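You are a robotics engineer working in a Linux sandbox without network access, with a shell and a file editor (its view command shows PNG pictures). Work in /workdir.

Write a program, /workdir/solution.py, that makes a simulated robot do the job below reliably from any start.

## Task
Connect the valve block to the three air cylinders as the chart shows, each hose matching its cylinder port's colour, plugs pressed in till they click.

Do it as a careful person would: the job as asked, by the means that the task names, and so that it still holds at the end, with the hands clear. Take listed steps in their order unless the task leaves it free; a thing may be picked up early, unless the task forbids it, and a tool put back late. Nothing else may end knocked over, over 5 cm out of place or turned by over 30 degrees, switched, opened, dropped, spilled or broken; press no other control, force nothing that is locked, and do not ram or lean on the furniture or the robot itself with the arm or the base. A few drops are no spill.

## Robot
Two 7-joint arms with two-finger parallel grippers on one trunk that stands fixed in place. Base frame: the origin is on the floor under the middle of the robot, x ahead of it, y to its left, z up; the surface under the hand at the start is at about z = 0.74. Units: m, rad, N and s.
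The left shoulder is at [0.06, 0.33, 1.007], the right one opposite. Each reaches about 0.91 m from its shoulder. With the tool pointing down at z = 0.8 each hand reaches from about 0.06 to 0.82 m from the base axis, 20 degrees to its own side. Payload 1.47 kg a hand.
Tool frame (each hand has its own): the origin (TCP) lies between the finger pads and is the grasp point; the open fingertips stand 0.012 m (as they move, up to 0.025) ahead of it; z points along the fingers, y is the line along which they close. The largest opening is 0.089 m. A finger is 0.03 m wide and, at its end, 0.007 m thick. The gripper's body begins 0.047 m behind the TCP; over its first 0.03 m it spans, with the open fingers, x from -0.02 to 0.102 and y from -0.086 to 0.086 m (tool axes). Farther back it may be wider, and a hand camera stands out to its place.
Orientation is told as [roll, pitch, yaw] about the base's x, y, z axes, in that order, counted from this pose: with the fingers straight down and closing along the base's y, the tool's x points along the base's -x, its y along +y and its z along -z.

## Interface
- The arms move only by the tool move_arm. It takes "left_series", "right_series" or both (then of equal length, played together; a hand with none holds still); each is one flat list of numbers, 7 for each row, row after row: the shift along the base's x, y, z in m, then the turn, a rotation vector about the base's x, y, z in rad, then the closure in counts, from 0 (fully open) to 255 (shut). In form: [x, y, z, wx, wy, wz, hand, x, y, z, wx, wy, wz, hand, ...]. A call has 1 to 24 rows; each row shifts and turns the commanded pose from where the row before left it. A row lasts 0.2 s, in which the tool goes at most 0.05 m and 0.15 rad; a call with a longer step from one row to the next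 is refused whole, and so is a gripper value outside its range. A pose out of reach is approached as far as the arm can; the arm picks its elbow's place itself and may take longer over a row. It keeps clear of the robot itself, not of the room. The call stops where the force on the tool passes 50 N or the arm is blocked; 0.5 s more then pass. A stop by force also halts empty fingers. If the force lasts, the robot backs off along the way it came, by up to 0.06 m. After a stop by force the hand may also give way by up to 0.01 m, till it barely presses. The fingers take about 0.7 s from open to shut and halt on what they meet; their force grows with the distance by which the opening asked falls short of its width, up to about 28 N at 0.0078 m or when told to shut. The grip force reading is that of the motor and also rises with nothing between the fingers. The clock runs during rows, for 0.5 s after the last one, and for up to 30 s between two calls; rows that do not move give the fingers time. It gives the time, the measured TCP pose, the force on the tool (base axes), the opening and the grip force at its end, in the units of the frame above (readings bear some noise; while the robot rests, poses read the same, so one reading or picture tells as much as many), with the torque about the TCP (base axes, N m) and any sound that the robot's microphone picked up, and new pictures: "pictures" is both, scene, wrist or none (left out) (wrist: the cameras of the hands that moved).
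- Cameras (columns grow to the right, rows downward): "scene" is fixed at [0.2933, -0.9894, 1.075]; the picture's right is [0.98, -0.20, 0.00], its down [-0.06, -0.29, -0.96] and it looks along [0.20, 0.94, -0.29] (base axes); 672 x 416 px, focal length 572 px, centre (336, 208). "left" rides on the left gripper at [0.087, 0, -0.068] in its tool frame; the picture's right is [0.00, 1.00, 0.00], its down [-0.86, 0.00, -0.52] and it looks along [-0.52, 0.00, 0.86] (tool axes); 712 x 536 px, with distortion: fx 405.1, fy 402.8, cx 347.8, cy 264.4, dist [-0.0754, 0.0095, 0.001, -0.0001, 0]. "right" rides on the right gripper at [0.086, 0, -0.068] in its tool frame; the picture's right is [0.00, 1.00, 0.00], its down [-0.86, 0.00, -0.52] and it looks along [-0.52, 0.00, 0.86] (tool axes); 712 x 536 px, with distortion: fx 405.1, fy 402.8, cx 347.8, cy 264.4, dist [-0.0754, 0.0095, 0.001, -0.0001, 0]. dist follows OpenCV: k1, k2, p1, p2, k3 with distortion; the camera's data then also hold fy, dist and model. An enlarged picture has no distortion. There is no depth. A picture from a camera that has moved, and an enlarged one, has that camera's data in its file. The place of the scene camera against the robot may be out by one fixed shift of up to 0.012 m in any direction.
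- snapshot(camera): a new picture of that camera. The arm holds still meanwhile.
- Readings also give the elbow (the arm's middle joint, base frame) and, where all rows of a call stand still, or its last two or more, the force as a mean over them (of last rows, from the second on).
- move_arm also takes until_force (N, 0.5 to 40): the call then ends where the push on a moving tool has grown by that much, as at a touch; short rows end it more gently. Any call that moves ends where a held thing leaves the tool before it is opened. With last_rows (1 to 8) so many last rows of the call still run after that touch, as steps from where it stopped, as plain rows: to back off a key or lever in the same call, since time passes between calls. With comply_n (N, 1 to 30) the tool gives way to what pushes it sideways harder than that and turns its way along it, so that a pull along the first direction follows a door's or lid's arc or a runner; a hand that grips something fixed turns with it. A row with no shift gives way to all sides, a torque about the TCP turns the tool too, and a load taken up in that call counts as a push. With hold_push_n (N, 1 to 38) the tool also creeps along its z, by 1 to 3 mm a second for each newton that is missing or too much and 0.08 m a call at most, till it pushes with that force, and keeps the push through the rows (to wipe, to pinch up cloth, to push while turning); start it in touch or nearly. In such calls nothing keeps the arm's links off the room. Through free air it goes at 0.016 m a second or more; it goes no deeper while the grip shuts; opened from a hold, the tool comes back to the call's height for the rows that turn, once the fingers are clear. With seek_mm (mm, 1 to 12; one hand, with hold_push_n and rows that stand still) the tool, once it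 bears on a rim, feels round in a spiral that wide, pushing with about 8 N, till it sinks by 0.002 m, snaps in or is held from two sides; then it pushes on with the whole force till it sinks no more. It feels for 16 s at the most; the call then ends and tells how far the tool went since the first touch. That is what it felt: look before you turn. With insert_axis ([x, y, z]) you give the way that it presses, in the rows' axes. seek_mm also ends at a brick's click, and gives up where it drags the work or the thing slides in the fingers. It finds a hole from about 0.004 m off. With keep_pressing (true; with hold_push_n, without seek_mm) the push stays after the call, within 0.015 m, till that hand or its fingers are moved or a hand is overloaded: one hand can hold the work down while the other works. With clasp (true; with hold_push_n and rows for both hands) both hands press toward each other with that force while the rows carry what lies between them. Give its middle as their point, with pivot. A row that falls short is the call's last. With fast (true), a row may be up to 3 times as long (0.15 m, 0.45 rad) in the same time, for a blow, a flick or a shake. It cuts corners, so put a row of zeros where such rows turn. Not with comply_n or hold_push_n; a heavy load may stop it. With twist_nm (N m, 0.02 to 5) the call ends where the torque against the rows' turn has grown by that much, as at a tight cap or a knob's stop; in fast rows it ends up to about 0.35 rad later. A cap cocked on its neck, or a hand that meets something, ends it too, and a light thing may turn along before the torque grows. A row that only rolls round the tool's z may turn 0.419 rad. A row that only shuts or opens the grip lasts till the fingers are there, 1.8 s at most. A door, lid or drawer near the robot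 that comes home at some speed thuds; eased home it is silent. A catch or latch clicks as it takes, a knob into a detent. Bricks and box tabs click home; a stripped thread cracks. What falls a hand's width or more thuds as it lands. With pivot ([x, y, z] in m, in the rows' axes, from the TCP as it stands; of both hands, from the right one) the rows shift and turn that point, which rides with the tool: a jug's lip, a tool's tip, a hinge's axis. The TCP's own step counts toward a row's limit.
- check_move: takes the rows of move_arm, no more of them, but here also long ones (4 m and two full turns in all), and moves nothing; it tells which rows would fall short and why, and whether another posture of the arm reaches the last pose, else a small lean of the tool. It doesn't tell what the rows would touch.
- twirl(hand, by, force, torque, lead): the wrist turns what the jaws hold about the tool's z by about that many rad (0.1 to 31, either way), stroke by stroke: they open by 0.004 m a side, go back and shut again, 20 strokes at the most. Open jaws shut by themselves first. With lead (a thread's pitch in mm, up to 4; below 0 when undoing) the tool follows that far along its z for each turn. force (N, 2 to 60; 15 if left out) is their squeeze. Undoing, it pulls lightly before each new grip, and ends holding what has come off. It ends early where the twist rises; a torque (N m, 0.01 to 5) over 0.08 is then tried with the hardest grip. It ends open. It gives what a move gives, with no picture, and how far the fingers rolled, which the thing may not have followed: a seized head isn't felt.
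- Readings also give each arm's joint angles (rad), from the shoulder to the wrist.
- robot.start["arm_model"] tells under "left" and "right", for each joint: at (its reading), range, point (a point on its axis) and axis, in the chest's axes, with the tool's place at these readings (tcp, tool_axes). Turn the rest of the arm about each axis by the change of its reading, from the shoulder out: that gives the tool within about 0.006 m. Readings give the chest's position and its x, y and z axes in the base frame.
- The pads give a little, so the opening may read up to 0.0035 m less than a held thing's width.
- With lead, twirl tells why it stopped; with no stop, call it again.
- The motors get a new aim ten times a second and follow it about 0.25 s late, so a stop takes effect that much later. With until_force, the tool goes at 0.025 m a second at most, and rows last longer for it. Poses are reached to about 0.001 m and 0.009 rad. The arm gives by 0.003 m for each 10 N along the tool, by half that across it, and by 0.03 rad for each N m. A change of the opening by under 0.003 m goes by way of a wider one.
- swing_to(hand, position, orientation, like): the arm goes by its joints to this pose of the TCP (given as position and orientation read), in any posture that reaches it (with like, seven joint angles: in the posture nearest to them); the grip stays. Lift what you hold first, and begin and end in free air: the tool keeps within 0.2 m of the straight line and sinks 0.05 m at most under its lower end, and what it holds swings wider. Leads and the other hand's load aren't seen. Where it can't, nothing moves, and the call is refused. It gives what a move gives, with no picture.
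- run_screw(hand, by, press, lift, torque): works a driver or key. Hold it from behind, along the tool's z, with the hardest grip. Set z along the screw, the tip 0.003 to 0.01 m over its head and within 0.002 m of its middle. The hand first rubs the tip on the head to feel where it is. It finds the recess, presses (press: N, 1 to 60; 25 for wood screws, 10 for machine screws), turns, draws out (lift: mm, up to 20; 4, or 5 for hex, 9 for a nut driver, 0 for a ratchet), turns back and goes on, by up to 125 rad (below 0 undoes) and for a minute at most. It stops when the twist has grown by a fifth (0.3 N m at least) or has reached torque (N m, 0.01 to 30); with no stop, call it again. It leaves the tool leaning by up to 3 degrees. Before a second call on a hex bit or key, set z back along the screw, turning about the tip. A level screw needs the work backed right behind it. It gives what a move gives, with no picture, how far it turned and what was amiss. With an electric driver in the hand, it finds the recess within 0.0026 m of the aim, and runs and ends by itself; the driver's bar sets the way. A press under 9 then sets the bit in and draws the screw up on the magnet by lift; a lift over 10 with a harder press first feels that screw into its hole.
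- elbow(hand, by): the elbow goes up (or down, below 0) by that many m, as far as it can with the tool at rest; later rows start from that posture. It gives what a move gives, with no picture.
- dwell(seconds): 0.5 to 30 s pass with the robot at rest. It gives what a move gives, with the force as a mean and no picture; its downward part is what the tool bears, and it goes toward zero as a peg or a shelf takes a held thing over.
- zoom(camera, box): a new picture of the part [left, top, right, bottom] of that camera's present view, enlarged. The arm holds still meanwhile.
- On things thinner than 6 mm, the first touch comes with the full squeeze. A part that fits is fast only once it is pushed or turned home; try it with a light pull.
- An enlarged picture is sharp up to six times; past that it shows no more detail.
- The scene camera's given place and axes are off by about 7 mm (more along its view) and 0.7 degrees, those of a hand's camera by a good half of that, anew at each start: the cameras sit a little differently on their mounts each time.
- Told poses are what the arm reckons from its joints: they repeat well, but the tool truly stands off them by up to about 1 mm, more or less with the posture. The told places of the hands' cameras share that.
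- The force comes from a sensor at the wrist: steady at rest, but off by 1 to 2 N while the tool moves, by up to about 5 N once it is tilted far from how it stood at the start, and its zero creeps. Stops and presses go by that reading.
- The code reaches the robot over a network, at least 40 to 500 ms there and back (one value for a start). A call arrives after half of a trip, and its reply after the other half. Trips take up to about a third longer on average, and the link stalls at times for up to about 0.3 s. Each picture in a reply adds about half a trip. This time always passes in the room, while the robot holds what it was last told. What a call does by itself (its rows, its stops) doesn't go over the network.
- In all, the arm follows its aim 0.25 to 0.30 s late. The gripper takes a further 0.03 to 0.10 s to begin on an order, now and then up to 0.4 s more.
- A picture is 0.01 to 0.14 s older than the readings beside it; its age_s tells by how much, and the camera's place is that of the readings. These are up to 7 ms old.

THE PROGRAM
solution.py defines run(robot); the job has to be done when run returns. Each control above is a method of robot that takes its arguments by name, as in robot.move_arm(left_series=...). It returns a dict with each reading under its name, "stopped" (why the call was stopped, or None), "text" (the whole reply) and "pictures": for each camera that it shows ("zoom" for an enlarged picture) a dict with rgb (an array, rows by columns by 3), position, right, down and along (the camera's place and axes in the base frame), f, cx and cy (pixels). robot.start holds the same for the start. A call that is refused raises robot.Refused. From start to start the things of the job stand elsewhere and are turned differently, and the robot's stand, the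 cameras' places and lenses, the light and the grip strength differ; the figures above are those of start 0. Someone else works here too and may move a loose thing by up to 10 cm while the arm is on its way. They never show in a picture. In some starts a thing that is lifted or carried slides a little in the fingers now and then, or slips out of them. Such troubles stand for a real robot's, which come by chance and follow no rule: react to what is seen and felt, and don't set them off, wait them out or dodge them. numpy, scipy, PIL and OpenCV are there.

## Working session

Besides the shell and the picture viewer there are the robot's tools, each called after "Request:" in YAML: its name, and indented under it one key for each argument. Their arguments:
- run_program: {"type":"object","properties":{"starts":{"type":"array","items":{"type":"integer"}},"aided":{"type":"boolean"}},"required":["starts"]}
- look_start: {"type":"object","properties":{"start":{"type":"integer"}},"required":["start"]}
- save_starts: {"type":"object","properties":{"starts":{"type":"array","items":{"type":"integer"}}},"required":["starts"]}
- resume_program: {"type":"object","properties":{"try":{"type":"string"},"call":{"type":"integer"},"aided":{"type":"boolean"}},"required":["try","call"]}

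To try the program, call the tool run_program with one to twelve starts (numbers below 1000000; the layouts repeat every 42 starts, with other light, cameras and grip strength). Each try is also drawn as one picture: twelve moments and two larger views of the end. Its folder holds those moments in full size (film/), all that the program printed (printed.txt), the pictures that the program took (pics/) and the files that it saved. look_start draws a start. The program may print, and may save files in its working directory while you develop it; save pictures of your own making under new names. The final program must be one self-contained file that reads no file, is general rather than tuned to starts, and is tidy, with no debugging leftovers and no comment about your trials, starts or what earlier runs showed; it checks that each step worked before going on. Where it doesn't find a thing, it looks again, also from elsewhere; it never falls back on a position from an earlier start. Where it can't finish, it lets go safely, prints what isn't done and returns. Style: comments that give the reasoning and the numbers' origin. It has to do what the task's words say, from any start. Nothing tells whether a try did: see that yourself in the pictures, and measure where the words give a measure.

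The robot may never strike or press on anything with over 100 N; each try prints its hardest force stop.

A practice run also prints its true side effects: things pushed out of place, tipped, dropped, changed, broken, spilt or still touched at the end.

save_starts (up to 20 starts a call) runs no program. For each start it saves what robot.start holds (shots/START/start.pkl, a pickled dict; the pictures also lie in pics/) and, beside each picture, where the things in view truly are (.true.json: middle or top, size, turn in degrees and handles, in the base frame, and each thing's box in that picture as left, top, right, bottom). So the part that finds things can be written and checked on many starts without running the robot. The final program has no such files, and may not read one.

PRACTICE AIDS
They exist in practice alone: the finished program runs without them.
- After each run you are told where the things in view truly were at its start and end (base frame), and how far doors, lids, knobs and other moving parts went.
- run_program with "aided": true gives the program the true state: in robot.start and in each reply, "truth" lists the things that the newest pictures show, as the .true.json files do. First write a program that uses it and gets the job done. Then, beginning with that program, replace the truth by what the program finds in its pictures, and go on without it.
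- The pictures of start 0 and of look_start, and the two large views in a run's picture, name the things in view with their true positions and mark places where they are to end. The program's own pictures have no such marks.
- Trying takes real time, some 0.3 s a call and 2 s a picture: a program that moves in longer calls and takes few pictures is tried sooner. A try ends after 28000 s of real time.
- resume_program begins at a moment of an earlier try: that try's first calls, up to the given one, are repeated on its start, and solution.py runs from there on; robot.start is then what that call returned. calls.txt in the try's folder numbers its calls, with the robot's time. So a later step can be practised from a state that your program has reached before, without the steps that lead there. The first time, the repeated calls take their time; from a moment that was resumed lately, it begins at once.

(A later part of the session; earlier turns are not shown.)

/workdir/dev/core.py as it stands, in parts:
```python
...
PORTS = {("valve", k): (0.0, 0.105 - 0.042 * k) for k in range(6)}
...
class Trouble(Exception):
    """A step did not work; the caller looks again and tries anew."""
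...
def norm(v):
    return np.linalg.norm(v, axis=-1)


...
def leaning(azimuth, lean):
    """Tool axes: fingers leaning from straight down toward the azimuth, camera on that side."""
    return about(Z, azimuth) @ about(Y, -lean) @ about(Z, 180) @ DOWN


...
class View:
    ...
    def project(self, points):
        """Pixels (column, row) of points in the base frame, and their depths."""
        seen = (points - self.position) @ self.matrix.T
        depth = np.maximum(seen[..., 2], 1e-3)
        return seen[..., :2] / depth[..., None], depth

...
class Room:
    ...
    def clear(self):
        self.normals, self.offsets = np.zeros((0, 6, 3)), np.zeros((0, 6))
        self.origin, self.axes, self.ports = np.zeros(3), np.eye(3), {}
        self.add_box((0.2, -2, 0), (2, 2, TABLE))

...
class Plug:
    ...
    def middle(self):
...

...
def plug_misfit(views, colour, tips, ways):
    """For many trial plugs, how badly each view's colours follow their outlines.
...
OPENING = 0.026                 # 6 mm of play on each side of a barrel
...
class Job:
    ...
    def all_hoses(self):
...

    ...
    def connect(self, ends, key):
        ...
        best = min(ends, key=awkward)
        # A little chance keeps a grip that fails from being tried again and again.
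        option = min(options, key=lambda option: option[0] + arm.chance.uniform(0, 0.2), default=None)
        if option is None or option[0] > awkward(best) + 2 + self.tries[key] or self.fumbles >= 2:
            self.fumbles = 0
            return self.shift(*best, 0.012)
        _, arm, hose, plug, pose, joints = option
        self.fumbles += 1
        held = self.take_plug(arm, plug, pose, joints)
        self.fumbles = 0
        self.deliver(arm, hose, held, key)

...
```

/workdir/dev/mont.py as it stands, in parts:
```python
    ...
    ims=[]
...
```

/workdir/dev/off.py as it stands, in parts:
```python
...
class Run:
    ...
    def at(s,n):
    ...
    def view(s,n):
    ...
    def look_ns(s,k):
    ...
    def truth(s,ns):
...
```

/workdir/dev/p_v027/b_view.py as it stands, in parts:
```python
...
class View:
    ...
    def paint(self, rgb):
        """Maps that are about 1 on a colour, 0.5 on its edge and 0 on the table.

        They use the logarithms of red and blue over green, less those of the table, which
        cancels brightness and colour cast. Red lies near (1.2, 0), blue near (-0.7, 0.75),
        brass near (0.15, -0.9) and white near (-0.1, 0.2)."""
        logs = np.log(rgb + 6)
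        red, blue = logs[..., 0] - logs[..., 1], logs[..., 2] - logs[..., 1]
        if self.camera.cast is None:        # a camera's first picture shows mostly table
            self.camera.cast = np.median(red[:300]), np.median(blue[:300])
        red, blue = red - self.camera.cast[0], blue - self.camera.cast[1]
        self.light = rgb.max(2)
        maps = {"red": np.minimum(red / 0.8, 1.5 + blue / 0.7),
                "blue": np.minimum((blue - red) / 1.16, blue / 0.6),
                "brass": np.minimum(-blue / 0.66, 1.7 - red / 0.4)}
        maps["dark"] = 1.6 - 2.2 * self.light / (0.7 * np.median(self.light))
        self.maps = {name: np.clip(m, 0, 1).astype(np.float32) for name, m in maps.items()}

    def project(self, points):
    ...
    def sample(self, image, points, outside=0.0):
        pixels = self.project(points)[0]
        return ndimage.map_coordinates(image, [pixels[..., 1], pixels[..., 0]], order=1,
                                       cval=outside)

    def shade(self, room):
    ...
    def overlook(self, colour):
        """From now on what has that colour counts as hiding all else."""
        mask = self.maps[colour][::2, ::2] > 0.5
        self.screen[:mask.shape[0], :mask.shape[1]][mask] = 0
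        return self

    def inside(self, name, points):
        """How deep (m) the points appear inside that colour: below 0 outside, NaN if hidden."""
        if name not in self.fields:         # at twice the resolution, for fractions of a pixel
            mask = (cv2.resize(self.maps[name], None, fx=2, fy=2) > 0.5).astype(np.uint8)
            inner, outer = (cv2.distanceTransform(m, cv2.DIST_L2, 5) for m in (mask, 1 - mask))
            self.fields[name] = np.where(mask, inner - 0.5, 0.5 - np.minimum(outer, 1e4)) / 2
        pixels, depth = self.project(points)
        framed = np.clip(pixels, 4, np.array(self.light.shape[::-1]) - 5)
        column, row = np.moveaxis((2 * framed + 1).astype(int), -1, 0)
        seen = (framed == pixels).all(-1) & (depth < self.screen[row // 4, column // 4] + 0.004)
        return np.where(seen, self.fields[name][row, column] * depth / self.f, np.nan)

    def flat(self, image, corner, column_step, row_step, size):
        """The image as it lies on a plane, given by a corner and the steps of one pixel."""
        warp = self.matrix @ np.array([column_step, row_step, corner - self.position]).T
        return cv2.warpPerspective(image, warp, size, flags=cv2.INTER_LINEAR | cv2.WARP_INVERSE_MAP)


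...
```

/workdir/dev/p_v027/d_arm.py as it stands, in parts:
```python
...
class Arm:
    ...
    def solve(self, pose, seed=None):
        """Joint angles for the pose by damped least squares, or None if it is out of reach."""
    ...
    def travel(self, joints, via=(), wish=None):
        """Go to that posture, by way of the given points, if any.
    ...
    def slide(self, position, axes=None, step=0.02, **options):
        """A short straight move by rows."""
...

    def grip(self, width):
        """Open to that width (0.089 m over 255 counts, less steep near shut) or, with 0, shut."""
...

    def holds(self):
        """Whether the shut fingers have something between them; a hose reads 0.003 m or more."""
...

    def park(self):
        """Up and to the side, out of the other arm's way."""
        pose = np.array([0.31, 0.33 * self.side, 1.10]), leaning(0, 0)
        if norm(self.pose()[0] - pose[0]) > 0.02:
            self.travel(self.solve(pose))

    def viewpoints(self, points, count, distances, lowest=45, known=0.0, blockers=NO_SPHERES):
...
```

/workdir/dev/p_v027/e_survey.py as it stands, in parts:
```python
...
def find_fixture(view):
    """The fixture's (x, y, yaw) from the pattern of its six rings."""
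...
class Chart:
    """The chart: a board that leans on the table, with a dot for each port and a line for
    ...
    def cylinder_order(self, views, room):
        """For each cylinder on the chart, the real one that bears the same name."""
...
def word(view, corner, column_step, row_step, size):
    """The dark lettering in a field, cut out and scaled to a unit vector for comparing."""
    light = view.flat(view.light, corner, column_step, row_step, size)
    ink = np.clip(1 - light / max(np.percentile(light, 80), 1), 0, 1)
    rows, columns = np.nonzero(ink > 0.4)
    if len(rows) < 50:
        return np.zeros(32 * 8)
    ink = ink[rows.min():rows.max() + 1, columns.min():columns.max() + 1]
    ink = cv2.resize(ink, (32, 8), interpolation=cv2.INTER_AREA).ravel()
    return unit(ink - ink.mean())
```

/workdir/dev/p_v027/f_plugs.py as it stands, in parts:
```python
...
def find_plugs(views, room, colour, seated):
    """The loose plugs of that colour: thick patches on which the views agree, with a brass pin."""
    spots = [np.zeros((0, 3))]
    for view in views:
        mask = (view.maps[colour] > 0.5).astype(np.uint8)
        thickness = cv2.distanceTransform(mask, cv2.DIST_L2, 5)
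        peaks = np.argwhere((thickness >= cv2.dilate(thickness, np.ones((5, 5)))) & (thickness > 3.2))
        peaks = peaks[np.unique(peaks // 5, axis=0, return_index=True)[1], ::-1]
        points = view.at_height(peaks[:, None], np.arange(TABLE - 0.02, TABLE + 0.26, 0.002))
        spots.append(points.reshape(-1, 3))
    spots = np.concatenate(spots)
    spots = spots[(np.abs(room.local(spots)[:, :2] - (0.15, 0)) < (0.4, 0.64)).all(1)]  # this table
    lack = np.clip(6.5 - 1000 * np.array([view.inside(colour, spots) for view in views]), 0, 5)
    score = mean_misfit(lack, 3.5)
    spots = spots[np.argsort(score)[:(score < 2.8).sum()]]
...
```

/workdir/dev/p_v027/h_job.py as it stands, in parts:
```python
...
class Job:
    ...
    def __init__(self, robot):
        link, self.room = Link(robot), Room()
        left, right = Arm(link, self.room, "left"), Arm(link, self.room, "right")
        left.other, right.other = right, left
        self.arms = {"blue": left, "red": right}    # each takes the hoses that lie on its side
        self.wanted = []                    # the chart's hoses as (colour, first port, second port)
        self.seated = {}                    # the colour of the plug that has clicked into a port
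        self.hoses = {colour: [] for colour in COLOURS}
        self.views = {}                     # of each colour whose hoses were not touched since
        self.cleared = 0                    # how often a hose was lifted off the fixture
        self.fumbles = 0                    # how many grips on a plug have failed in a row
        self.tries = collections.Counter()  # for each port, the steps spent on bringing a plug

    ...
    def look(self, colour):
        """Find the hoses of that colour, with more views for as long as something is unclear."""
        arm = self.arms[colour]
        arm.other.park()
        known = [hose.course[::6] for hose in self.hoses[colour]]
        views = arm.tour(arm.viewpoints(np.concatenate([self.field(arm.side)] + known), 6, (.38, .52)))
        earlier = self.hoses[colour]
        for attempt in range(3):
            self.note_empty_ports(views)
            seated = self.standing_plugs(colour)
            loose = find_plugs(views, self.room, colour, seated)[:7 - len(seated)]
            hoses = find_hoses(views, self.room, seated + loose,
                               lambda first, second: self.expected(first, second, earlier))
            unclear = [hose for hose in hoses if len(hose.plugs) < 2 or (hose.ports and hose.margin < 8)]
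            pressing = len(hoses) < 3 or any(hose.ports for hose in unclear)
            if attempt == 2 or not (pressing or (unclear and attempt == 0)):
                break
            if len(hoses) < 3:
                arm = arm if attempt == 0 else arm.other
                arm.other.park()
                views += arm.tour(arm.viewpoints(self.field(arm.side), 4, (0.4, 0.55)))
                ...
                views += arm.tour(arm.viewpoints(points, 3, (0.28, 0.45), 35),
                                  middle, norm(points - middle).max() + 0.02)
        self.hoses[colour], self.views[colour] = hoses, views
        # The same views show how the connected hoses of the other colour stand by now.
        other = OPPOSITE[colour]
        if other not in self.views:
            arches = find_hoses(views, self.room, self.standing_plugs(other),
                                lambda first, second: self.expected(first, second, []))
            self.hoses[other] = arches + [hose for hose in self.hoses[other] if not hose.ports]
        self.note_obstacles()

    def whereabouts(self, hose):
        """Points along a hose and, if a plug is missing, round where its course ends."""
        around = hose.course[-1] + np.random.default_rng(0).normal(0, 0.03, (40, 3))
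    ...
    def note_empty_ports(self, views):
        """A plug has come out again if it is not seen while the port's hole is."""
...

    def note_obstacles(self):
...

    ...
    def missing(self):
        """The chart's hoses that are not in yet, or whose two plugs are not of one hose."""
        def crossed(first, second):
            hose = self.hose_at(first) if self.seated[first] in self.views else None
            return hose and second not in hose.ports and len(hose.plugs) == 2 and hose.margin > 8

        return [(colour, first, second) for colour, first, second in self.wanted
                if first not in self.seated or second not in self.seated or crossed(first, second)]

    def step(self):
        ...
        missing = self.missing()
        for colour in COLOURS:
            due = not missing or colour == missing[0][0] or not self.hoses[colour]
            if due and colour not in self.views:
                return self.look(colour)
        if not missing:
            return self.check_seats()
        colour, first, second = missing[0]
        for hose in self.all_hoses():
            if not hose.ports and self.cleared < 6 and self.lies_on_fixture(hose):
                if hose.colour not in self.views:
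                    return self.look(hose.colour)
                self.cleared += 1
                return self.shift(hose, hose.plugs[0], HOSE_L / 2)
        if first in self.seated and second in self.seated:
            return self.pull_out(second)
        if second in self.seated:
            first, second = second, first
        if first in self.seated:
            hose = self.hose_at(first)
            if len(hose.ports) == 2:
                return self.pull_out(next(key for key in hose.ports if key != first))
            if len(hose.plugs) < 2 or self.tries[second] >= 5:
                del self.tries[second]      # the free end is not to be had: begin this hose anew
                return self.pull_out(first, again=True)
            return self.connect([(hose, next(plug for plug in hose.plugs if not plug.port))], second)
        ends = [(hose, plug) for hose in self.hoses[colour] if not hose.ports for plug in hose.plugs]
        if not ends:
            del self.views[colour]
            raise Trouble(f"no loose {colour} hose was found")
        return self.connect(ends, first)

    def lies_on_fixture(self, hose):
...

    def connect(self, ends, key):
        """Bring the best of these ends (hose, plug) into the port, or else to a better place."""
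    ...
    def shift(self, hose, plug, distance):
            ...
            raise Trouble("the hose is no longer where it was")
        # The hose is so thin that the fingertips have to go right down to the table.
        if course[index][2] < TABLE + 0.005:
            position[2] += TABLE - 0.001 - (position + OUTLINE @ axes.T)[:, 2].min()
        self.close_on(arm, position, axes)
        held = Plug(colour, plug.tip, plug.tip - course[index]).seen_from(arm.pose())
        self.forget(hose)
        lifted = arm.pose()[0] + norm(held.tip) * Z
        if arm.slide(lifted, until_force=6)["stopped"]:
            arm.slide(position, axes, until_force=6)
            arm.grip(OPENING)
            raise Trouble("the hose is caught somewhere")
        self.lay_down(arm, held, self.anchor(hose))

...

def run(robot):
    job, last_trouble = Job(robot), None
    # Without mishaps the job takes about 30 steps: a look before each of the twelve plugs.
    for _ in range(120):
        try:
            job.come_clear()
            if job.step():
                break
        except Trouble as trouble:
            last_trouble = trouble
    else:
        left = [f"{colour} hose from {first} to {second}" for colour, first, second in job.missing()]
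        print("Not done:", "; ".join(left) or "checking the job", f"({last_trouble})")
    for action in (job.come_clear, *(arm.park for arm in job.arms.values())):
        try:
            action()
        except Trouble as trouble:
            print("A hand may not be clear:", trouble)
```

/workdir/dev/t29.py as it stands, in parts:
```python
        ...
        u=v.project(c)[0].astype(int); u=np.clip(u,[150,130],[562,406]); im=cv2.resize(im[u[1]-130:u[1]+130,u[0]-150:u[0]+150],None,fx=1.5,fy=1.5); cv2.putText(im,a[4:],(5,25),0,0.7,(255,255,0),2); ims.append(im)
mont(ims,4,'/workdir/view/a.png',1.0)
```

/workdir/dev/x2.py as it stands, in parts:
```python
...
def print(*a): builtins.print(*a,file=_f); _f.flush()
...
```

```bash
cd /workdir/dev; cat > t37.py <<'E'
from off import *
# crops of the views of a look round the plug that was missed
def crops(R,call,P,extra=True):
    k=max(i for i,l in enumerate(R.looks) if l['upto']<=call); job=R.at(call); ns=R.look_ns(k)
    ns.append(min(m['n'] for m in R.M if m['n']>call and m['tag']=='take_plug'))
    plug=min((p for h in job.all_hoses() for p in h.plugs),key=lambda p:norm(p.middle()-P)); V=[R.view(n) for n in ns]
    T=min(R.truth(ns),key=lambda t:norm(t.middle()-P)); out=[]
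    mf=plug_misfit(V,plug.colour,np.array([plug.tip,T.tip]),np.array([plug.way,T.way]))
    for v,m in zip(V,mf):
        (u,w),d=v.project(plug.middle()); h=0.04*v.f/d
        if not(0<u<v.rgb.shape[1] and 0<w<v.rgb.shape[0]): continue
        A=np.array([[100/h,0,100-u*100/h],[0,100/h,100-w*100/h]])
        im=cv2.warpAffine(v.rgb,A,(200,200)); mk=cv2.warpAffine(np.dstack([v.maps['brass'],v.maps['brass'],v.maps[plug.colour]])*255,A,(200,200)).astype(np.uint8)
        for p,c in((plug,(255,255,255)),(T,(0,255,0))):
            a,b=(v.project(p.at(np.array([0,.042])))[0]@A[:,:2].T+A[:,2]).astype(int); cv2.line(mk,tuple(map(int,a)),tuple(map(int,b)),c,1)
        cv2.putText(im,'%d %.1f/%.1f'%(v.n,*m),(2,14),0,0.5,(255,255,0),1); out.append(np.vstack([im,mk]))
    return np.hstack((out+[np.zeros((400,200,3),np.uint8)]*9)[:9])
rows=[]
for run,call,P in [('027_start8',269,(0.716,0.296,0.754)),('027_start8',610,(0.704,0.481,0.752)),('027_start31',218,(0.5,0.096,0.757)),('027_start22',448,(0.715,0.464,0.751))]:
    rows.append(crops(Run(run),call,np.array(P)))
cv2.imwrite('/workdir/view/a.png',np.vstack(rows)[...,::-1])
E
OMP_NUM_THREADS=1 python3 t37.py
```

```text
(no output)
```

View /workdir/view/a.png

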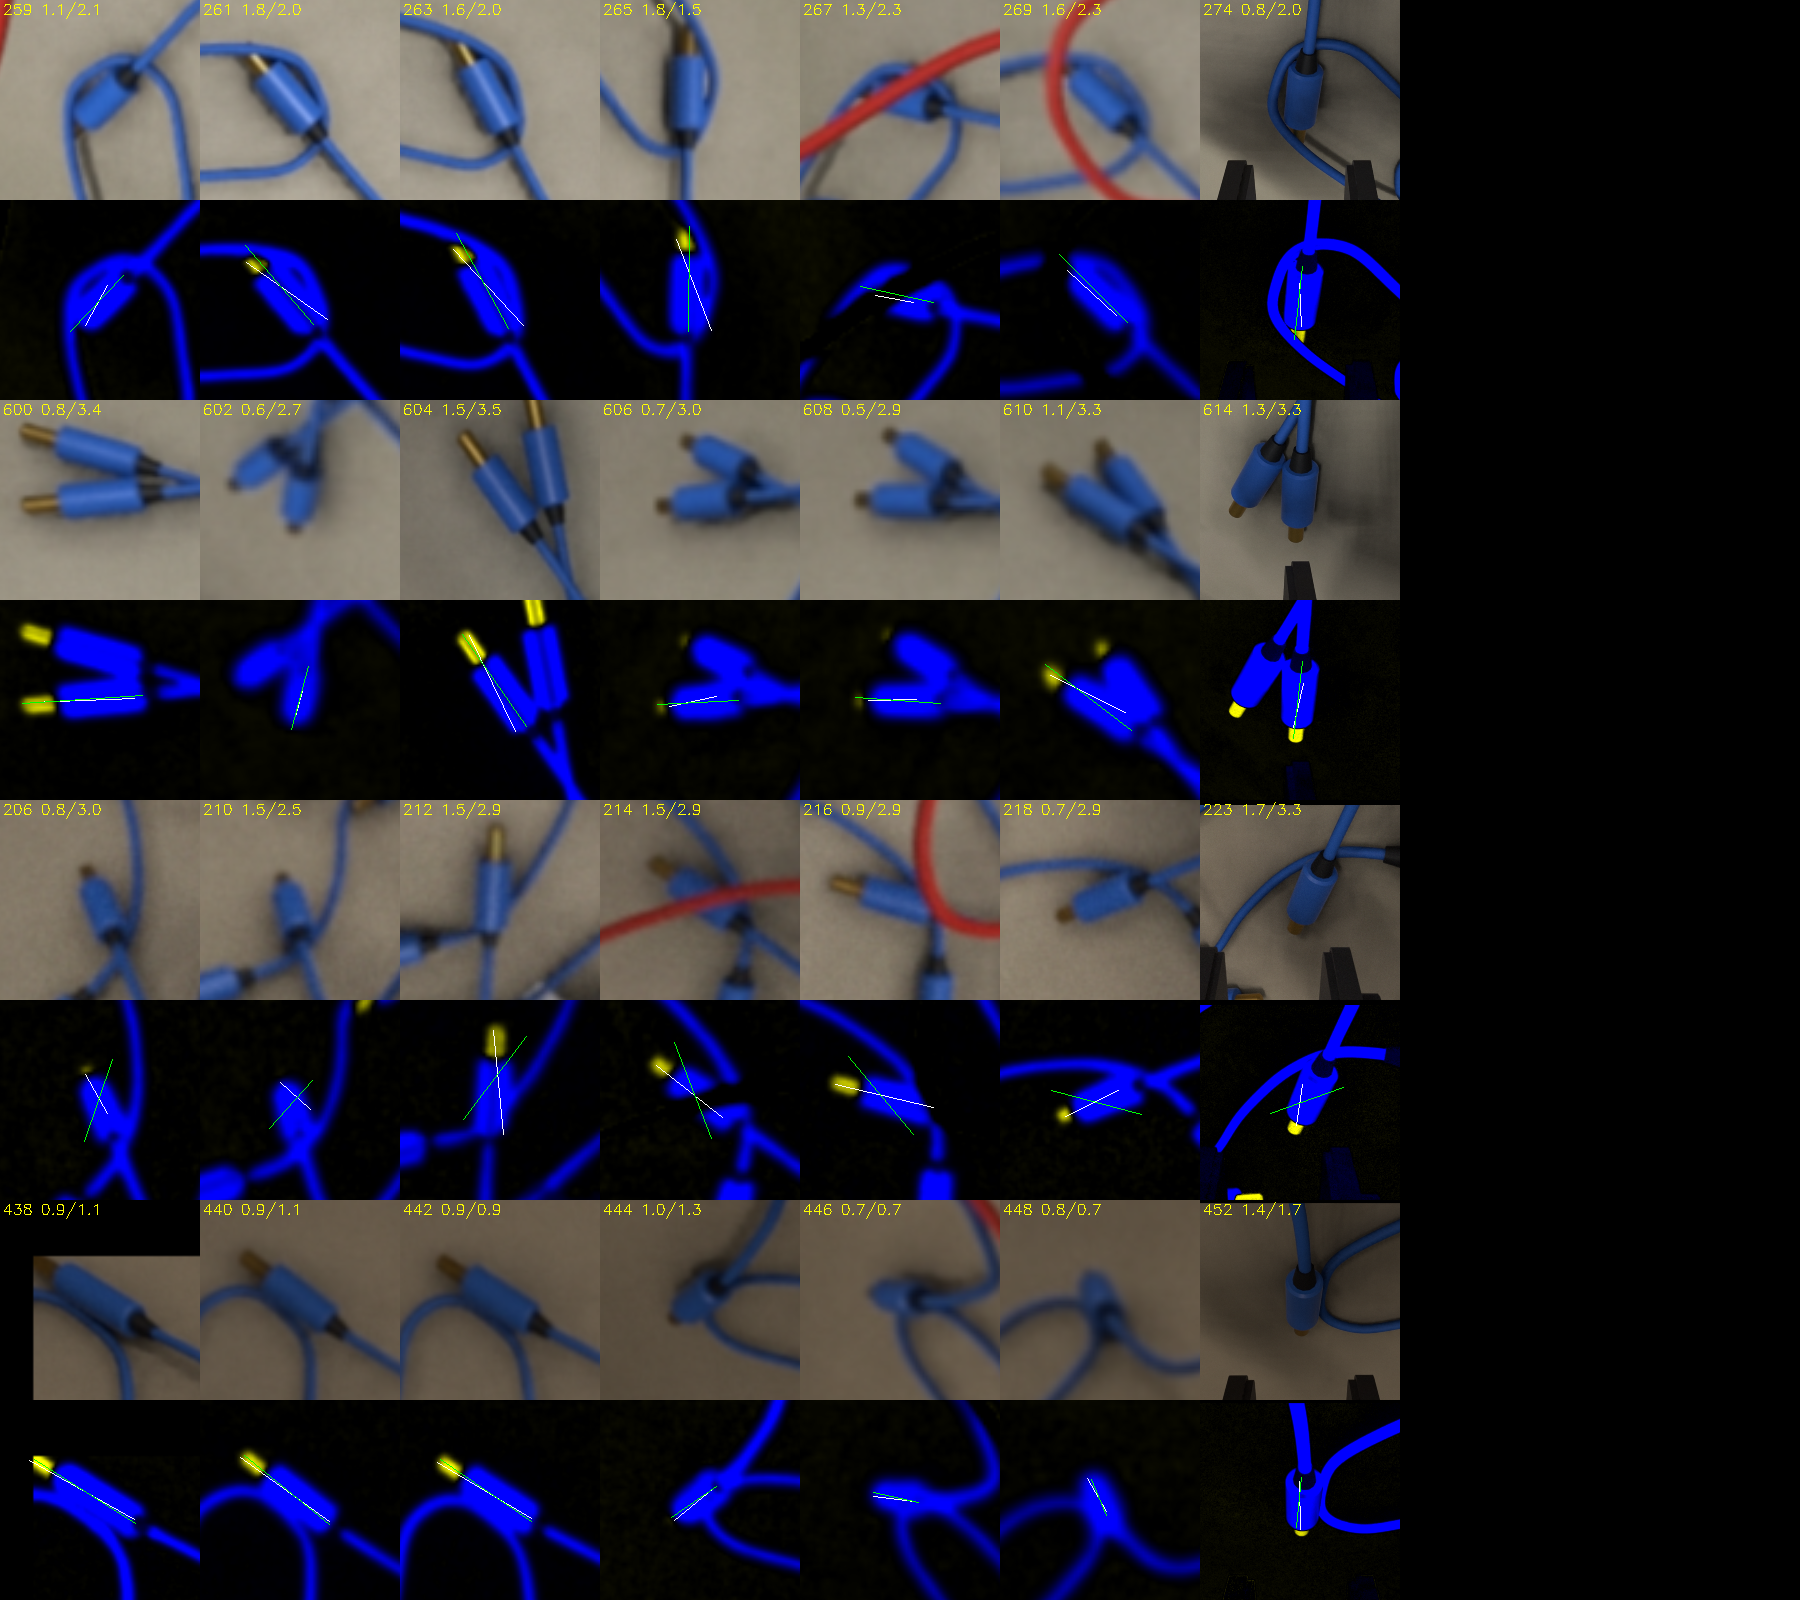

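```bash
cd /workdir/runs; awk '$1>=600 && $1<=622' 027_start6/log.txt | cut -c1-260 | head -40; awk '$1>=755 && $1<=790' 027_start7/log.txt | cut -c1-220 | grep -v "hose m" | head -30
```

```text
 600 1524.5        PRESS left True depth 13.4 off along -1.1 across 0.4 Fend [ 2.9 -0.6 -0.5] | 3/3 4/6 7/4 10/6 11/9 13/13 17/9S 17/-0
 601 1524.5      let_go 
 605 1532.8    look blue
 605 1532.8     REFUSED swing_to was refused: it found no way there; nothing moved right [ 1.4   0.71 -0.13  1.66 -1.32  1.14  0.2 ] [ 1.47  0.77 -0.1   1.21 -0.63  1.71  0.36]
 605 1532.8     REFUSED swing_to was refused: it found no way there; nothing moved right [ 1.4   0.71 -0.13  1.66 -1.32  1.14  0.2 ] [ 1.43  0.74 -0.11  1.44 -0.98  1.43  0.28]
 605 1532.8     REFUSED swing_to was refused: it found no way there; nothing moved right [ 1.4   0.71 -0.13  1.66 -1.32  1.14  0.2 ] [ 1.42  0.72 -0.12  1.55 -1.15  1.28  0.24]
 606 1538.5     REFUSED swing_to was refused: it found no way there; nothing moved right [ 1.41  0.72 -0.12  1.58 -1.21  1.24  0.22] [ 1.43  0.74 -0.11  1.44 -0.98  1.43  0.28]
 607 1540.4       travel: the right arm was stopped on its way [-0.07  0.11  0.88] to [-0.17 -0.42  1.1 ]
 607 1540.4    TROUBLE the right arm was stopped on its way
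 607 1540.4    look blue
 607 1540.4     REFUSED swing_to was refused: it found no way there; nothing moved right [ 1.41  0.72 -0.12  1.59 -1.21  1.24  0.23] [ 1.43  0.81 -0.11  1.3  -0.67  1.57  0.38]
 607 1540.4     REFUSED swing_to was refused: it found no way there; nothing moved right [ 1.41  0.72 -0.12  1.59 -1.21  1.24  0.23] [ 1.42  0.76 -0.11  1.44 -0.94  1.4   0.3 ]
 608 1544.0       travel: the right arm was stopped on its way [-0.07  0.11  0.88] to [-0.17 -0.42  1.1 ]
 608 1544.0    TROUBLE the right arm was stopped on its way
 608 1544.0    look blue
 608 1544.0     REFUSED swing_to was refused: it found no way there; nothing moved right [ 1.41  0.72 -0.12  1.59 -1.21  1.24  0.23] [ 1.56  0.39 -0.08  1.72 -1.08  1.5   0.13]
 608 1544.0     REFUSED swing_to was refused: it found no way there; nothing moved right [ 1.41  0.72 -0.12  1.59 -1.21  1.24  0.23] [ 1.48  0.55 -0.1   1.65 -1.14  1.37  0.18]
 609 1547.9       travel: the right arm was stopped on its way [-0.07  0.11  0.88] to [-0.17 -0.42  1.1 ]
 609 1547.9    TROUBLE the right arm was stopped on its way
 609 1547.9    look blue
 609 1547.9     REFUSED swing_to was refused: it found no way there; nothing moved right [ 1.41  0.72 -0.12  1.59 -1.21  1.24  0.23] [ 1.48  0.77 -0.13  1.25 -0.85  1.58  0.17]
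 609 1547.9     REFUSED swing_to was refused: it found no way there; nothing moved right [ 1.41  0.72 -0.12  1.59 -1.21  1.24  0.23] [ 1.44  0.74 -0.12  1.42 -1.03  1.41  0.2 ]
 610 1550.8       travel: the right arm was stopped on its way [-0.07  0.11  0.88] to [-0.17 -0.42  1.1 ]
 610 1550.8    TROUBLE the right arm was stopped on its way
 610 1550.8    look blue
 610 1550.8     REFUSED swing_to was refused: it found no way there; nothing moved right [ 1.41  0.72 -0.12  1.59 -1.21  1.24  0.23] [ 1.49  0.55 -0.1   1.51 -0.95  1.54  0.16]
 610 1550.8     REFUSED swing_to was refused: it found no way there; nothing moved right [ 1.41  0.72 -0.12  1.59 -1.21  1.24  0.23] [ 1.45  0.63 -0.11  1.55 -1.08  1.39  0.19]
 611 1553.1       travel: the right arm was stopped on its way [-0.07  0.11  0.88] to [-0.17 -0.42  1.1 ]
 611 1553.1    TROUBLE the right arm was stopped on its way
 611 1553.1    look blue
 611 1553.1     REFUSED swing_to was refused: it found no way there; nothing moved right [ 1.41  0.72 -0.12  1.59 -1.21  1.24  0.23] [ 1.44  0.62 -0.13  1.42 -1.06  1.42  0.03]
 612 1555.0       travel: the right arm was stopped on its way [-0.07  0.11  0.88] to [-0.17 -0.42  1.1 ]
 612 1555.0    TROUBLE the right arm was stopped on its way
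 612 1555.0    look blue
 612 1555.0     REFUSED swing_to was refused: it found no way there; nothing moved right [ 1.41  0.72 -0.12  1.59 -1.21  1.24  0.23] [ 1.44  0.5  -0.1   1.46 -1.    1.54  0.03]
 612 1555.0     REFUSED swing_to was refused: it found no way there; nothing moved right [ 1.41  0.72 -0.12  1.59 -1.21  1.24  0.23] [ 1.42  0.61 -0.11  1.52 -1.1   1.39  0.13]
 613 1557.4       travel: the right arm was stopped on its way [-0.07  0.11  0.88] to [-0.17 -0.42  1.1 ]
 613 1557.4    TROUBLE the right arm was stopped on its way
 613 1557.4    look blue
 613 1557.4     REFUSED swing_to was refused: it found no way there; nothing moved right [ 1.41  0.72 -0.12  1.59 -1.21  1.24  0.23] [ 1.48  0.52 -0.08  1.61 -0.82  1.56  0.33]
 762 1807.5        PRESS right True depth 13.5 off along -1.6 across 0.6 Fend [ 3.8  1.6 -0.1] | 3/2 6/4 9/3 11/6 12/9 12/12 16/9S 16/-0
 763 1807.5      let_go 
 768 1816.8    look blue
 768 1816.8       travel: the right arm has no free way there [-0.12 -0.02  0.88] to [-0.27 -0.37  1.1 ]
 768 1816.8    TROUBLE the right arm has no free way there
 768 1816.8    look blue
 785 1850.0      rises v1:0.5/1.1 r0:-1.0/1.2 v2:-1.0/1.0 b2:-1.0/1.3 v5:-0.5/1.1 r1:6.0/1.2 v0:0.0/0.9 b1:-1.0/1.2 r2:-1.0/1.2 v4:0.5/1.1
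 785 1850.0    connect (2, ('blue', 0))
 785 1850.0     shift ('blue', '< [0.664 0.45  0.747] [-0.99 -0.15 -0.  ] 0.81>', 0.012)
```

```bash
cd /workdir/dev; python3 - <<'E'
import re
f='p/h_job.py'; s=open(f).read()
def rep(a,b):
    global s
    assert s.count(a)==1,(s.count(a),a); s=s.replace(a,b)
rep('''        self.seated = {}                    # the colour''','''        self.given_up = []                  # those of them for which no hose could be freed
        self.seated = {}                    # the colour''')
rep('''        self.fumbles = 0                    # how many''','''        self.caught = []                    # the plugs' tips, each time that a hose would not lift
        self.fumbles = 0                    # how many''')
rep('''        for hose in self.all_hoses():
            if not hose.ports and self.cleared < 6 and self.lies_on_fixture(hose):
                if hose.colour''','''        loose = [hose for hose in self.all_hoses() if not hose.ports and self.catches(hose) < 3]
        for hose in loose:
            if self.catches(hose) or (self.cleared < 6 and self.lies_on_fixture(hose)):
                if hose.colour''')
rep('''        ends = [(hose, plug) for hose in self.hoses[colour] if not hose.ports for plug in hose.plugs]
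        if not ends:
            del self.views[colour]
            raise Trouble(f"no loose {colour} hose was found")
        return self.connect(ends, first)
''','''        ends = [(hose, plug) for hose in loose if hose.colour == colour for plug in hose.plugs]
        if ends:
            return self.connect(ends, first)
        if any(self.catches(hose) for hose in self.hoses[colour]):
            self.given_up.append(missing[0])
            raise Trouble(f"a {colour} hose is stuck fast")
        del self.views[colour]
        raise Trouble(f"no loose {colour} hose was found")

    def catches(self, hose):
        """How often the hose could not be lifted from where it lies. After three times it is
        left alone, since more force would tear it."""
        return max(sum(norm(plug.tip - tip) < 0.015 for tip in self.caught) for plug in hose.plugs)
''')
rep('''        return [(colour, first, second) for colour, first, second in self.wanted
                if first not in self.seated or second not in self.seated or crossed(first, second)]
''','''        return [line for line in self.wanted if line not in self.given_up
                and (not self.seated.keys() >= set(line[1:]) or crossed(*line[1:]))]
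''')
rep('''        if arm.slide(lifted, until_force=6)["stopped"]:
            arm.slide(position, axes, until_force=6)
            arm.grip(OPENING)
''','''        if arm.slide(lifted, until_force=6 + 5 * self.catches(hose))["stopped"]:
            self.caught += [end.tip for end in hose.plugs if not hose.ports]
            arm.slide(position, axes, until_force=6)
            arm.grip(OPENING)
''')
rep('''        self.note_empty_ports(views)
        if len(self.seated) < len(PORTS):
            self.views.clear()
        return len(self.seated) == len(PORTS)
''','''        self.note_empty_ports(views)
        if self.missing():
            self.views.clear()
        return not self.missing()
''')
rep('''    else:
        left = [f"{colour} hose from {first} to {second}" for colour, first, second in job.missing()]
        print("Not done:", "; ".join(left) or "checking the job", f"({last_trouble})")
''','''    else:
        print(f"Not finished or not checked; the last trouble was that {last_trouble}.")
    for colour, *ports in job.missing() + job.given_up:
        print(f"Not done: the {colour} hose between", " and ".join(map(port_name, ports)))
''')
rep('''def run(robot):''','''def port_name(key):
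    kind, index = key
    return f"valve port {index + 1}" if kind == "valve" else f"cylinder {index + 1} from the left"


def run(robot):''')
open(f,'w').write(s)
f='p/d_arm.py'; s=open(f).read()
rep('''    def park(self):
        """Up and to the side, out of the other arm's way."""
        pose = np.array([0.31, 0.33 * self.side, 1.10]), leaning(0, 0)
        if norm(self.pose()[0] - pose[0]) > 0.02:
            self.travel(self.solve(pose))
''','''    def park(self, last_try=False):
        """Up and to the side, out of the other arm's way. If that fails, the other goes first."""
        pose = np.array([0.31, 0.33 * self.side, 1.10]), leaning(0, 0)
        try:
            if norm(self.pose()[0] - pose[0]) > 0.02:
                self.travel(self.solve(pose))
        except Trouble:
            if last_try or self.other.holds():
                raise
            self.other.park(last_try=True)
            self.park(last_try=True)
''')
open(f,'w').write(s)
E
./mk.sh 70; grep -n "park()" p/*.py
```

```text
1986 core.py
p/h_job.py:30:                arm.other.park()
p/h_job.py:57:            arm.other.park()
p/h_job.py:97:        arm.other.park()
p/h_job.py:113:                arm.other.park()
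p/h_job.py:278:        arm.other.park()
p/h_job.py:344:                arm.other.park()
p/h_job.py:495:        arm.other.park()
p/h_job.py:548:                arm.other.park()
p/h_job.py:578:            arm.other.park()
```

```bash
cd /workdir/dev; python3 - <<'E'
f='p/h_job.py'; s=open(f).read()
a='''        if any(self.catches(hose) for hose in self.hoses[colour]):
'''
b='''        stuck = [hose for hose in self.hoses[colour] if self.catches(hose)]
        if len(stuck) > sum(line[0] == colour for line in self.given_up):
'''
assert a in s; open(f,'w').write(s.replace(a,b))
E
./mk.sh 70; cd ../runs; for r in 027_start{1,2,4,24}; do ls $r | tr '\n' ' '; tail -n 2 $r/log.txt | cut -c1-120; cat $r/printed.txt 2>/dev/null| tail -3; ls -l --time-style=full-iso $r/log.txt | cut -c24-; done; ls -l --time-style=full-iso 027_start{6,7}/log.txt 027_start6/solution.py| cut -c24-; du -sh /workdir/runs; df -h /workdir | tail -1; free -g | head -2
```

```text
1987 core.py
log.txt meta.jsonl pics printed.txt solution.py   54   96.5      hose m=44 < [ 0.52  -0.33   0.747] [-0.9   0.44 -0.  ] 0.73> < [ 0.498 -0.372  0.747] [-0.9   0.44 -0. 
  54   96.5    look blue
t 1009 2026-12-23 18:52:33.914102742 +0000 027_start1/log.txt
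log.txt meta.jsonl pics printed.txt solution.py   58  104.8      hose m=46 < [ 0.499 -0.49   0.747] [-0.97  0.23 -0.  ] 0.68> < [ 0.51  -0.444  0.747] [-0.97  0.23 -0. 
  58  104.8    look blue
t 1020 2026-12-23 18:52:23.050102284 +0000 027_start2/log.txt
log.txt meta.jsonl pics printed.txt solution.py   54   81.0      hose m=45 < [ 0.459 -0.156  0.747] [-0.95  0.33 -0.  ] 0.82> < [ 0.444 -0.2    0.747] [-0.95  0.3  -0. 
  54   81.0    look blue
t 1017 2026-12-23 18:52:42.662103111 +0000 027_start4/log.txt
log.txt meta.jsonl pics printed.txt solution.py   52   75.3      hose m=38 < [ 0.384 -0.35   0.747] [-0.97  0.25 -0.  ] 0.93> < [ 0.374 -0.292  0.749] [-0.97  0.21 -0.1
  52   75.3    look blue
t 1020 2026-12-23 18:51:38.258100395 +0000 027_start24/log.txt
t  27356 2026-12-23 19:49:02.802245680 +0000 027_start6/log.txt
t 110574 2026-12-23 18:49:52.054025213 +0000 027_start6/solution.py
t  30168 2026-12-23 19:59:14.490271480 +0000 027_start7/log.txt
3.3G	/workdir/runs
/dev/vda        252G  5.0G   77G   7% /
               total        used        free      shared  buff/cache   available
Mem:               3           0           3           0           0           3
```

```bash
cd /workdir/dev; sed -n 175,320p p/f_plugs.py; grep -n "maps\|\.light\|fields" p/e_survey.py; cat t28.py; cat /sys/fs/cgroup/memory.events /sys/fs/cgroup/memory.max 2>/dev/null; dmesg 2>/dev/null | grep -i -e oom -e killed | tail -8
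```

```text
    return distinct


# ---------------------------------------------------------------- hoses

STEP = 0.006                    # a hose is followed in steps of this length
STIFFNESS = 5.0                 # the cost of one step's bend, per square radian
BENDS = np.array([(0, 0)] + [(size * np.cos(angle), size * np.sin(angle))
                             for size, count in ((0.1, 6), (0.22, 8), (0.42, 8), (0.8, 8))
                             for angle in np.arange(count) * 2 * np.pi / count])


class Trail:
    """The likeliest courses of the hose that leaves a plug, found by a beam search in space:
    each step costs for its bend and for the views that do not show the colour there."""

    HALF = int(HOSE_L / STEP / 2)
    REST = HOSE_L - 2 * HALF * STEP

    def __init__(self, views, room, plug):
        points, ways, costs = plug.at(np.array([Plug.LENGTH])), -plug.way[None], np.zeros(1)
        self.layers = [(points, ways, costs, np.zeros(1, int))]
        for _ in range(2 * self.HALF):
            first = unit(np.cross(ways, (0.13, 0.07, 1)))
            frame = np.stack([first, np.cross(ways, first)], 1)
            ways = unit(ways[:, None] + BENDS @ frame)
            points = (points[:, None] + STEP * ways).reshape(-1, 3)
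            # A hose kinks most readily where it leaves its plug.
            stiffness = STIFFNESS * min(len(self.layers) / 5, 1)
            costs = (costs[:, None] + stiffness * norm(BENDS) ** 2).ravel()
            ways = ways.reshape(-1, 3)
            # Of the courses that end alike only the cheapest goes on.
            keep = self.thinned(np.hstack([points / 0.0012, ways / 0.2]), costs, 1)
            lack = 1.8 - 1000 * np.array([view.inside(plug.colour, points[keep]) for view in views])
            costs[keep] += mean_misfit(np.log1p(np.clip(lack, 0, 4) ** 2), 1.0)
            costs[keep] += 300 * np.maximum(0.001 - room.gaps(points[keep]), 0)
            # A limit for each neighbourhood leaves room for the other branch at a crossing.
            keep = keep[self.thinned(points[keep] / 0.008, costs[keep], 30)[:300]]
            points, ways, costs = points[keep], ways[keep], costs[keep]
            self.layers.append((points, ways, costs, keep // len(BENDS)))

    @staticmethod
    def thinned(places, costs, limit):
        """The indices of the cheapest few in each unit cell, the cheapest first."""
        cells = np.floor(places).astype(np.int64) @ 1009 ** np.arange(places.shape[1])
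        order = np.lexsort((costs, cells))
        rank = np.arange(len(order)) - np.searchsorted(cells[order], cells[order])
        order = order[rank < limit]
        return order[np.argsort(costs[order])]

    def course(self, step, index):
        points = []
        for layer in self.layers[step::-1]:
            points.append(layer[0][index])
            index = layer[3][index]
        return np.array(points[::-1])

    def alone(self):
        """Cost and course of the best whole hose, wherever it ends."""
        return self.layers[-1][2][0], self.course(len(self.layers) - 1, 0)

    def joined(self, other):
        """Cost and course of the best hose that meets the other trail half way."""
        (points, ways, costs, _), theirs = self.layers[self.HALF], other.layers[self.HALF]
        gap, way = theirs[0] - points[:, None], unit(ways[:, None] - theirs[1])
        along = np.sum(gap * way, -1)
        total = (costs[:, None] + theirs[2] + ((along - self.REST) / 0.007) ** 2
                 + (norm(gap - along[..., None] * way) / 0.002) ** 2
                 + STIFFNESS * norm(ways[:, None] + theirs[1]) ** 2 / (1 + np.abs(along) / STEP))
        mine, its = np.unravel_index(total.argmin(), total.shape)
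        return total.min(), np.concatenate([self.course(self.HALF, mine),
                                            other.course(self.HALF, its)[::-1]])


class Hose:
    """A hose: its one or two plugs found, its course from the first, and by what margin of cost
    this pairing of the plugs beats every other."""

    def __init__(self, plugs, course, margin):
        self.plugs, self.course, self.margin = plugs, course, margin
        self.colour = plugs[0].colour
        self.ports = [plug.port for plug in plugs if plug.port]

    def course_from(self, plug):
        """Its course from that plug's end."""
        return self.course if plug is self.plugs[0] else self.course[::-1]

    def spheres(self):
        points = np.concatenate([self.course, (self.course[1:] + self.course[:-1]) / 2])
        return np.column_stack([points, np.full(len(points), HOSE_R)])

    def lies_under(self, other):
        """Whether the other hose is mostly the upper one where the two cross."""
        mine, its = (np.concatenate([hose.spheres()] + [plug.spheres() for plug in hose.plugs])
                     for hose in (self, other))
        above = its[:, 2] - mine[:, 2:3]
        crossing = (norm(its[:, :2] - mine[:, None, :2]) < 0.003) & (np.abs(above) < 0.02)
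        return other is not self and above[crossing].sum() > 0


def pairings(items):
    """Every way of splitting the items into pairs and singles."""
    if not items:
        yield []
        return
    for partner in [None] + items[1:]:
        for others in pairings([item for item in items[1:] if item != partner]):
            yield [(items[0], partner)] + others


def borne_out(views, colour, course):
    """The course as far as the views show a hose on it."""
    inside = np.array([view.inside(colour, course) for view in views])
    shown = (inside > -0.0005).sum(0) >= np.maximum(0.6 * np.isfinite(inside).sum(0), 2)
    lost = np.convolve(~shown, np.ones(6), "valid") >= 5
    return course[:max(lost.argmax(), 6)] if lost.any() else course


def find_hoses(views, room, plugs, expected):
    """Join the plugs into hoses; expected(first, second) tells what else speaks for a pair."""
    trails, parts = [Trail(views, room, plug) for plug in plugs], {}
    for first, trail in enumerate(trails):
        cost, course = trail.alone()
        # A plug that is not seen is rare.
        parts[first, None] = cost / 2 + 12, borne_out(views, plugs[first].colour, course)
    for first, second in itertools.combinations(range(len(plugs)), 2):
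        cost, course = trails[first].joined(trails[second])
        ends = parts[first, None], parts[second, None]
        apart = ends[0][0] + ends[1][0] + 5
        if apart < cost and norm(plugs[first].middle() - plugs[second].middle()) < HOSE_L:
            # The trails do not meet, but they may have been lost in a hidden stretch.
            cost, course = apart, np.concatenate([ends[0][1][:Trail.HALF], ends[1][1][:Trail.HALF][::-1]])
        parts[first, second] = cost - expected(plugs[first], plugs[second]), course
    # There are three hoses of each colour.
    totals = sorted(((sum(parts[pair][0] for pair in pairing) + 15 * max(len(pairing) - 3, 0), pairing)
                     for pairing in pairings(list(range(len(plugs))))), key=lambda total: total[0])
    least, best = totals[0]
    hoses = [Hose([plugs[k] for k in pair if k is not None], parts[pair][1],
                  min((total - least for total, pairing in totals if pair not in pairing), default=99))
             for pair in best]
    hoses.sort(key=lambda hose: (-len(hose.ports), -len(hose.plugs), hose.plugs[0].misfit))
    return hoses[:3] + [hose for hose in hoses[3:] if hose.ports]
7:    top = view.flat(view.maps[colour], corner, cell * Y, cell * X, size)
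41:        light, distance = view.sample(view.light, points, np.nan), norm(grid)
47:            share = np.clip((view.sample(view.maps[kind], points) - 0.35) / 0.5, 0, 1)
134:        mask = (self.view.maps[colour] > 0.5).astype(np.uint8)
155:                ink = [self.view.sample(self.view.maps[colour], line + shift * self.axes[:, 0])
182:    light = view.flat(view.light, corner, column_step, row_step, size)
"replay every look with the present finder"
from off import *
for run in sys.argv[1:]:
    R=Run(run); print(run,np.round(R.room.origin,4),*[np.round(a.camera.error[13]*1e3,1) for a in R.arm.values()]); dz=[]
    for k,l in enumerate(R.looks[:14]):
        ns=R.look_ns(k)[:6]; job=R.at(l['upto']); col=l['look']; V=[R.view(n) for n in ns]; T=[t for t in R.truth(R.look_ns(k)) if t.colour==col]
        seated=job.standing_plugs(col); P=find_plugs(V,job.room,col,seated)
        H=find_hoses(V,job.room,seated+P[:7-len(seated)],lambda a,b:job.expected(a,b,[]))
        miss=[np.round(job.room.local(t.at(.021)),2).tolist() for t in T if min([norm(p.at(.021)-t.at(.021)) for p in P+seated]+[9])>0.006]
        for p in P:
            f=fit_plug(V,p,lambda t,w:0); t=min(T,key=lambda t:norm(f.at(.021)-t.at(.021)),default=None)
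            if t is not None and norm(f.at(.021)-t.at(.021))<0.005: dz.append(f.at(.021)-t.at(.021))
        print('  ',l['upto'],col,len(seated),len(P),'|',' '.join('%s%d:%.0f'%('S'*len(h.ports),len(h.plugs),h.margin) for h in H),'| pinless',[np.round(job.room.local(p.middle()),2).tolist() for p in P if sum(pin_seen(v,p)[0] for v in V)<2],'missed',miss,flush=True)
    print('  err',np.round(np.mean(dz,0)*1e3,1),np.round(np.std(dz,0)*1e3,1))
```

```bash
cd /workdir/dev; grep -n '"dark"' p/*.py; python3 - <<'E'
def edit(f,pairs):
    s=open(f).read()
    for a,b in pairs:
        assert s.count(a)==1,(f,s.count(a),a); s=s.replace(a,b)
    open(f,'w').write(s)
edit('p/b_view.py',[
('''Maps that are about 1 on a colour, 0.5 on its edge and 0 on the table.''','''Maps that are about 1 on a colour, 0.5 on its edge and 0 on the table, kept as bytes.'''),
('''        self.light = rgb.max(2)
''','''        self.light = rgb.max(2).round().astype(np.uint8)
'''),
('''        maps["dark"] = 1.6 - 2.2 * self.light / (0.7 * np.median(self.light))
        self.maps = {name: np.clip(m, 0, 1).astype(np.float32) for name, m in maps.items()}
''','''        self.maps = {name: np.clip(256 * m, 0, 255).astype(np.uint8) for name, m in maps.items()}

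    def mask(self, name, scale=1):
        return cv2.resize(self.maps[name], None, fx=scale, fy=scale) // 128
'''),
('''        return ndimage.map_coordinates(image, [pixels[..., 1], pixels[..., 0]], order=1,
                                       cval=outside)
''','''        return ndimage.map_coordinates(image, [pixels[..., 1], pixels[..., 0]], output=float,
                                       order=1, cval=outside) / 255
'''),
('''        mask = self.maps[colour][::2, ::2] > 0.5
''','''        mask = self.mask(colour)[::2, ::2] > 0
'''),
('''            mask = (cv2.resize(self.maps[name], None, fx=2, fy=2) > 0.5).astype(np.uint8)
''','''            mask = self.mask(name, 2)
'''),
('''            self.fields[name] = np.where(mask, inner - 0.5, 0.5 - np.minimum(outer, 1e4)) / 2
''','''            field = np.where(mask, inner - 0.5, 0.5 - outer) / 2
            self.fields[name] = np.clip(field, -5000, 5000).astype(np.float16)
'''),
('''        return cv2.warpPerspective(image, warp, size, flags=cv2.INTER_LINEAR | cv2.WARP_INVERSE_MAP)
''','''        flags = cv2.INTER_LINEAR | cv2.WARP_INVERSE_MAP
        return cv2.warpPerspective(image, warp, size, flags=flags) / np.float32(255)
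''')])
edit('p/e_survey.py',[
('''        mask = (self.view.maps[colour] > 0.5).astype(np.uint8)
        thick = cv2.distanceTransform(mask, cv2.DIST_L2, 5) > 3.2      # lines are thinner
''','''        thick = cv2.distanceTransform(self.view.mask(colour), cv2.DIST_L2, 5) > 3.2   # not lines
'''),
('max(np.percentile(light, 80), 1)','max(np.percentile(light, 80), 0.01)')])
edit('p/f_plugs.py',[
('''        mask = (view.maps[colour] > 0.5).astype(np.uint8)
        thickness = cv2.distanceTransform(mask, cv2.DIST_L2, 5)
''','''        thickness = cv2.distanceTransform(view.mask(colour), cv2.DIST_L2, 5)
''')])
edit('p/h_job.py',[
('''            self.hoses[other] = arches + [hose for hose in self.hoses[other] if not hose.ports]
        self.note_obstacles()
''','''            self.hoses[other] = arches + [hose for hose in self.hoses[other] if not hose.ports]
        self.note_obstacles()
        for view in views:
            view.fields.clear()             # they are large, and made anew when needed
''')])
E
./mk.sh 70; sed -i 's/keep=keep\[-1:\]+\[V\]/keep=keep[-1:]+[V]; [v.fields.clear() for v in V]/; s/calibrate(V,np.array(\[\*R.room.origin\[:2\],0\]));/print(calibrate(V,np.array([*R.room.origin[:2],0])),R.room.origin);/' t38.py; OMP_NUM_THREADS=1 python3 t38.py; cat > t39.py <<'E'
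from off import *
for run in sys.argv[1:]:
    R=Run(run); ns=[m['n'] for m in R.M if m['tag']=='survey']; V=[R.view(n) for n in ns]
    c=Chart(V[1]); print(run,find_fixture(V[0]),R.room.origin,c.hoses,c.cylinder_order(V[2:],R.room),c.corner-R.room.origin)
E
OMP_NUM_THREADS=1 python3 t39.py 027_start8 027_start22 027_start31
```

```text
p/b_view.py:45:        maps["dark"] = 1.6 - 2.2 * self.light / (0.7 * np.median(self.light))
1991 core.py
import peak 91 MB now 91 traced peak 0 0.3s
run peak 106 MB now 106 traced peak 0 0.3s
survey views 16 peak 200 MB now 184 traced peak 81 2.4s
[0.5782 0.0459 0.0025] [0.5782 0.0459 0.    ]
calibrate peak 200 MB now 186 traced peak 38 4.3s
views 9 peak 200 MB now 186 traced peak 52 5.2s
plugs peak 244 MB now 244 traced peak 114 9.2s
hoses peak 271 MB now 268 traced peak 132 15.0s
[array([0.7304, 0.5126, 0.7441]), array([0.4931, 0.4165, 0.747 ])]
views 6 peak 271 MB now 204 traced peak 103 15.6s
plugs peak 271 MB now 236 traced peak 104 20.7s
hoses peak 271 MB now 251 traced peak 118 26.5s
[array([0.7293, 0.5129, 0.7442]), array([0.7007, 0.5094, 0.743 ])]
views 9 peak 271 MB now 214 traced peak 89 27.6s
plugs peak 294 MB now 294 traced peak 149 33.9s
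hoses peak 315 MB now 315 traced peak 167 39.7s
[array([0.4934, 0.4164, 0.747 ]), array([0.492 , 0.3692, 0.747 ])]
027_start8 [0.578 0.046 0.   ] [0.5782 0.0459 0.    ] [('red', 1, 0), ('red', 5, 1), ('red', 4, 2), ('blue', 3, 0), ('blue', 0, 1), ('blue', 2, 2)] (0, 1, 2) [0.2678 0.1652 0.743 ]
027_start22 [0.528 0.096 0.   ] [0.5285 0.0956 0.    ] [('red', 1, 0), ('red', 5, 1), ('red', 4, 2), ('blue', 3, 0), ('blue', 0, 1), ('blue', 2, 2)] (0, 1, 2) [0.2651 0.2932 0.743 ]
027_start31 [ 0.478 -0.104  0.   ] [ 0.4785 -0.1043  0.    ] [('red', 1, 0), ('red', 5, 1), ('red', 4, 2), ('blue', 3, 0), ('blue', 0, 1), ('blue', 2, 2)] (0, 1, 2) [0.3128 0.2212 0.743 ]
```

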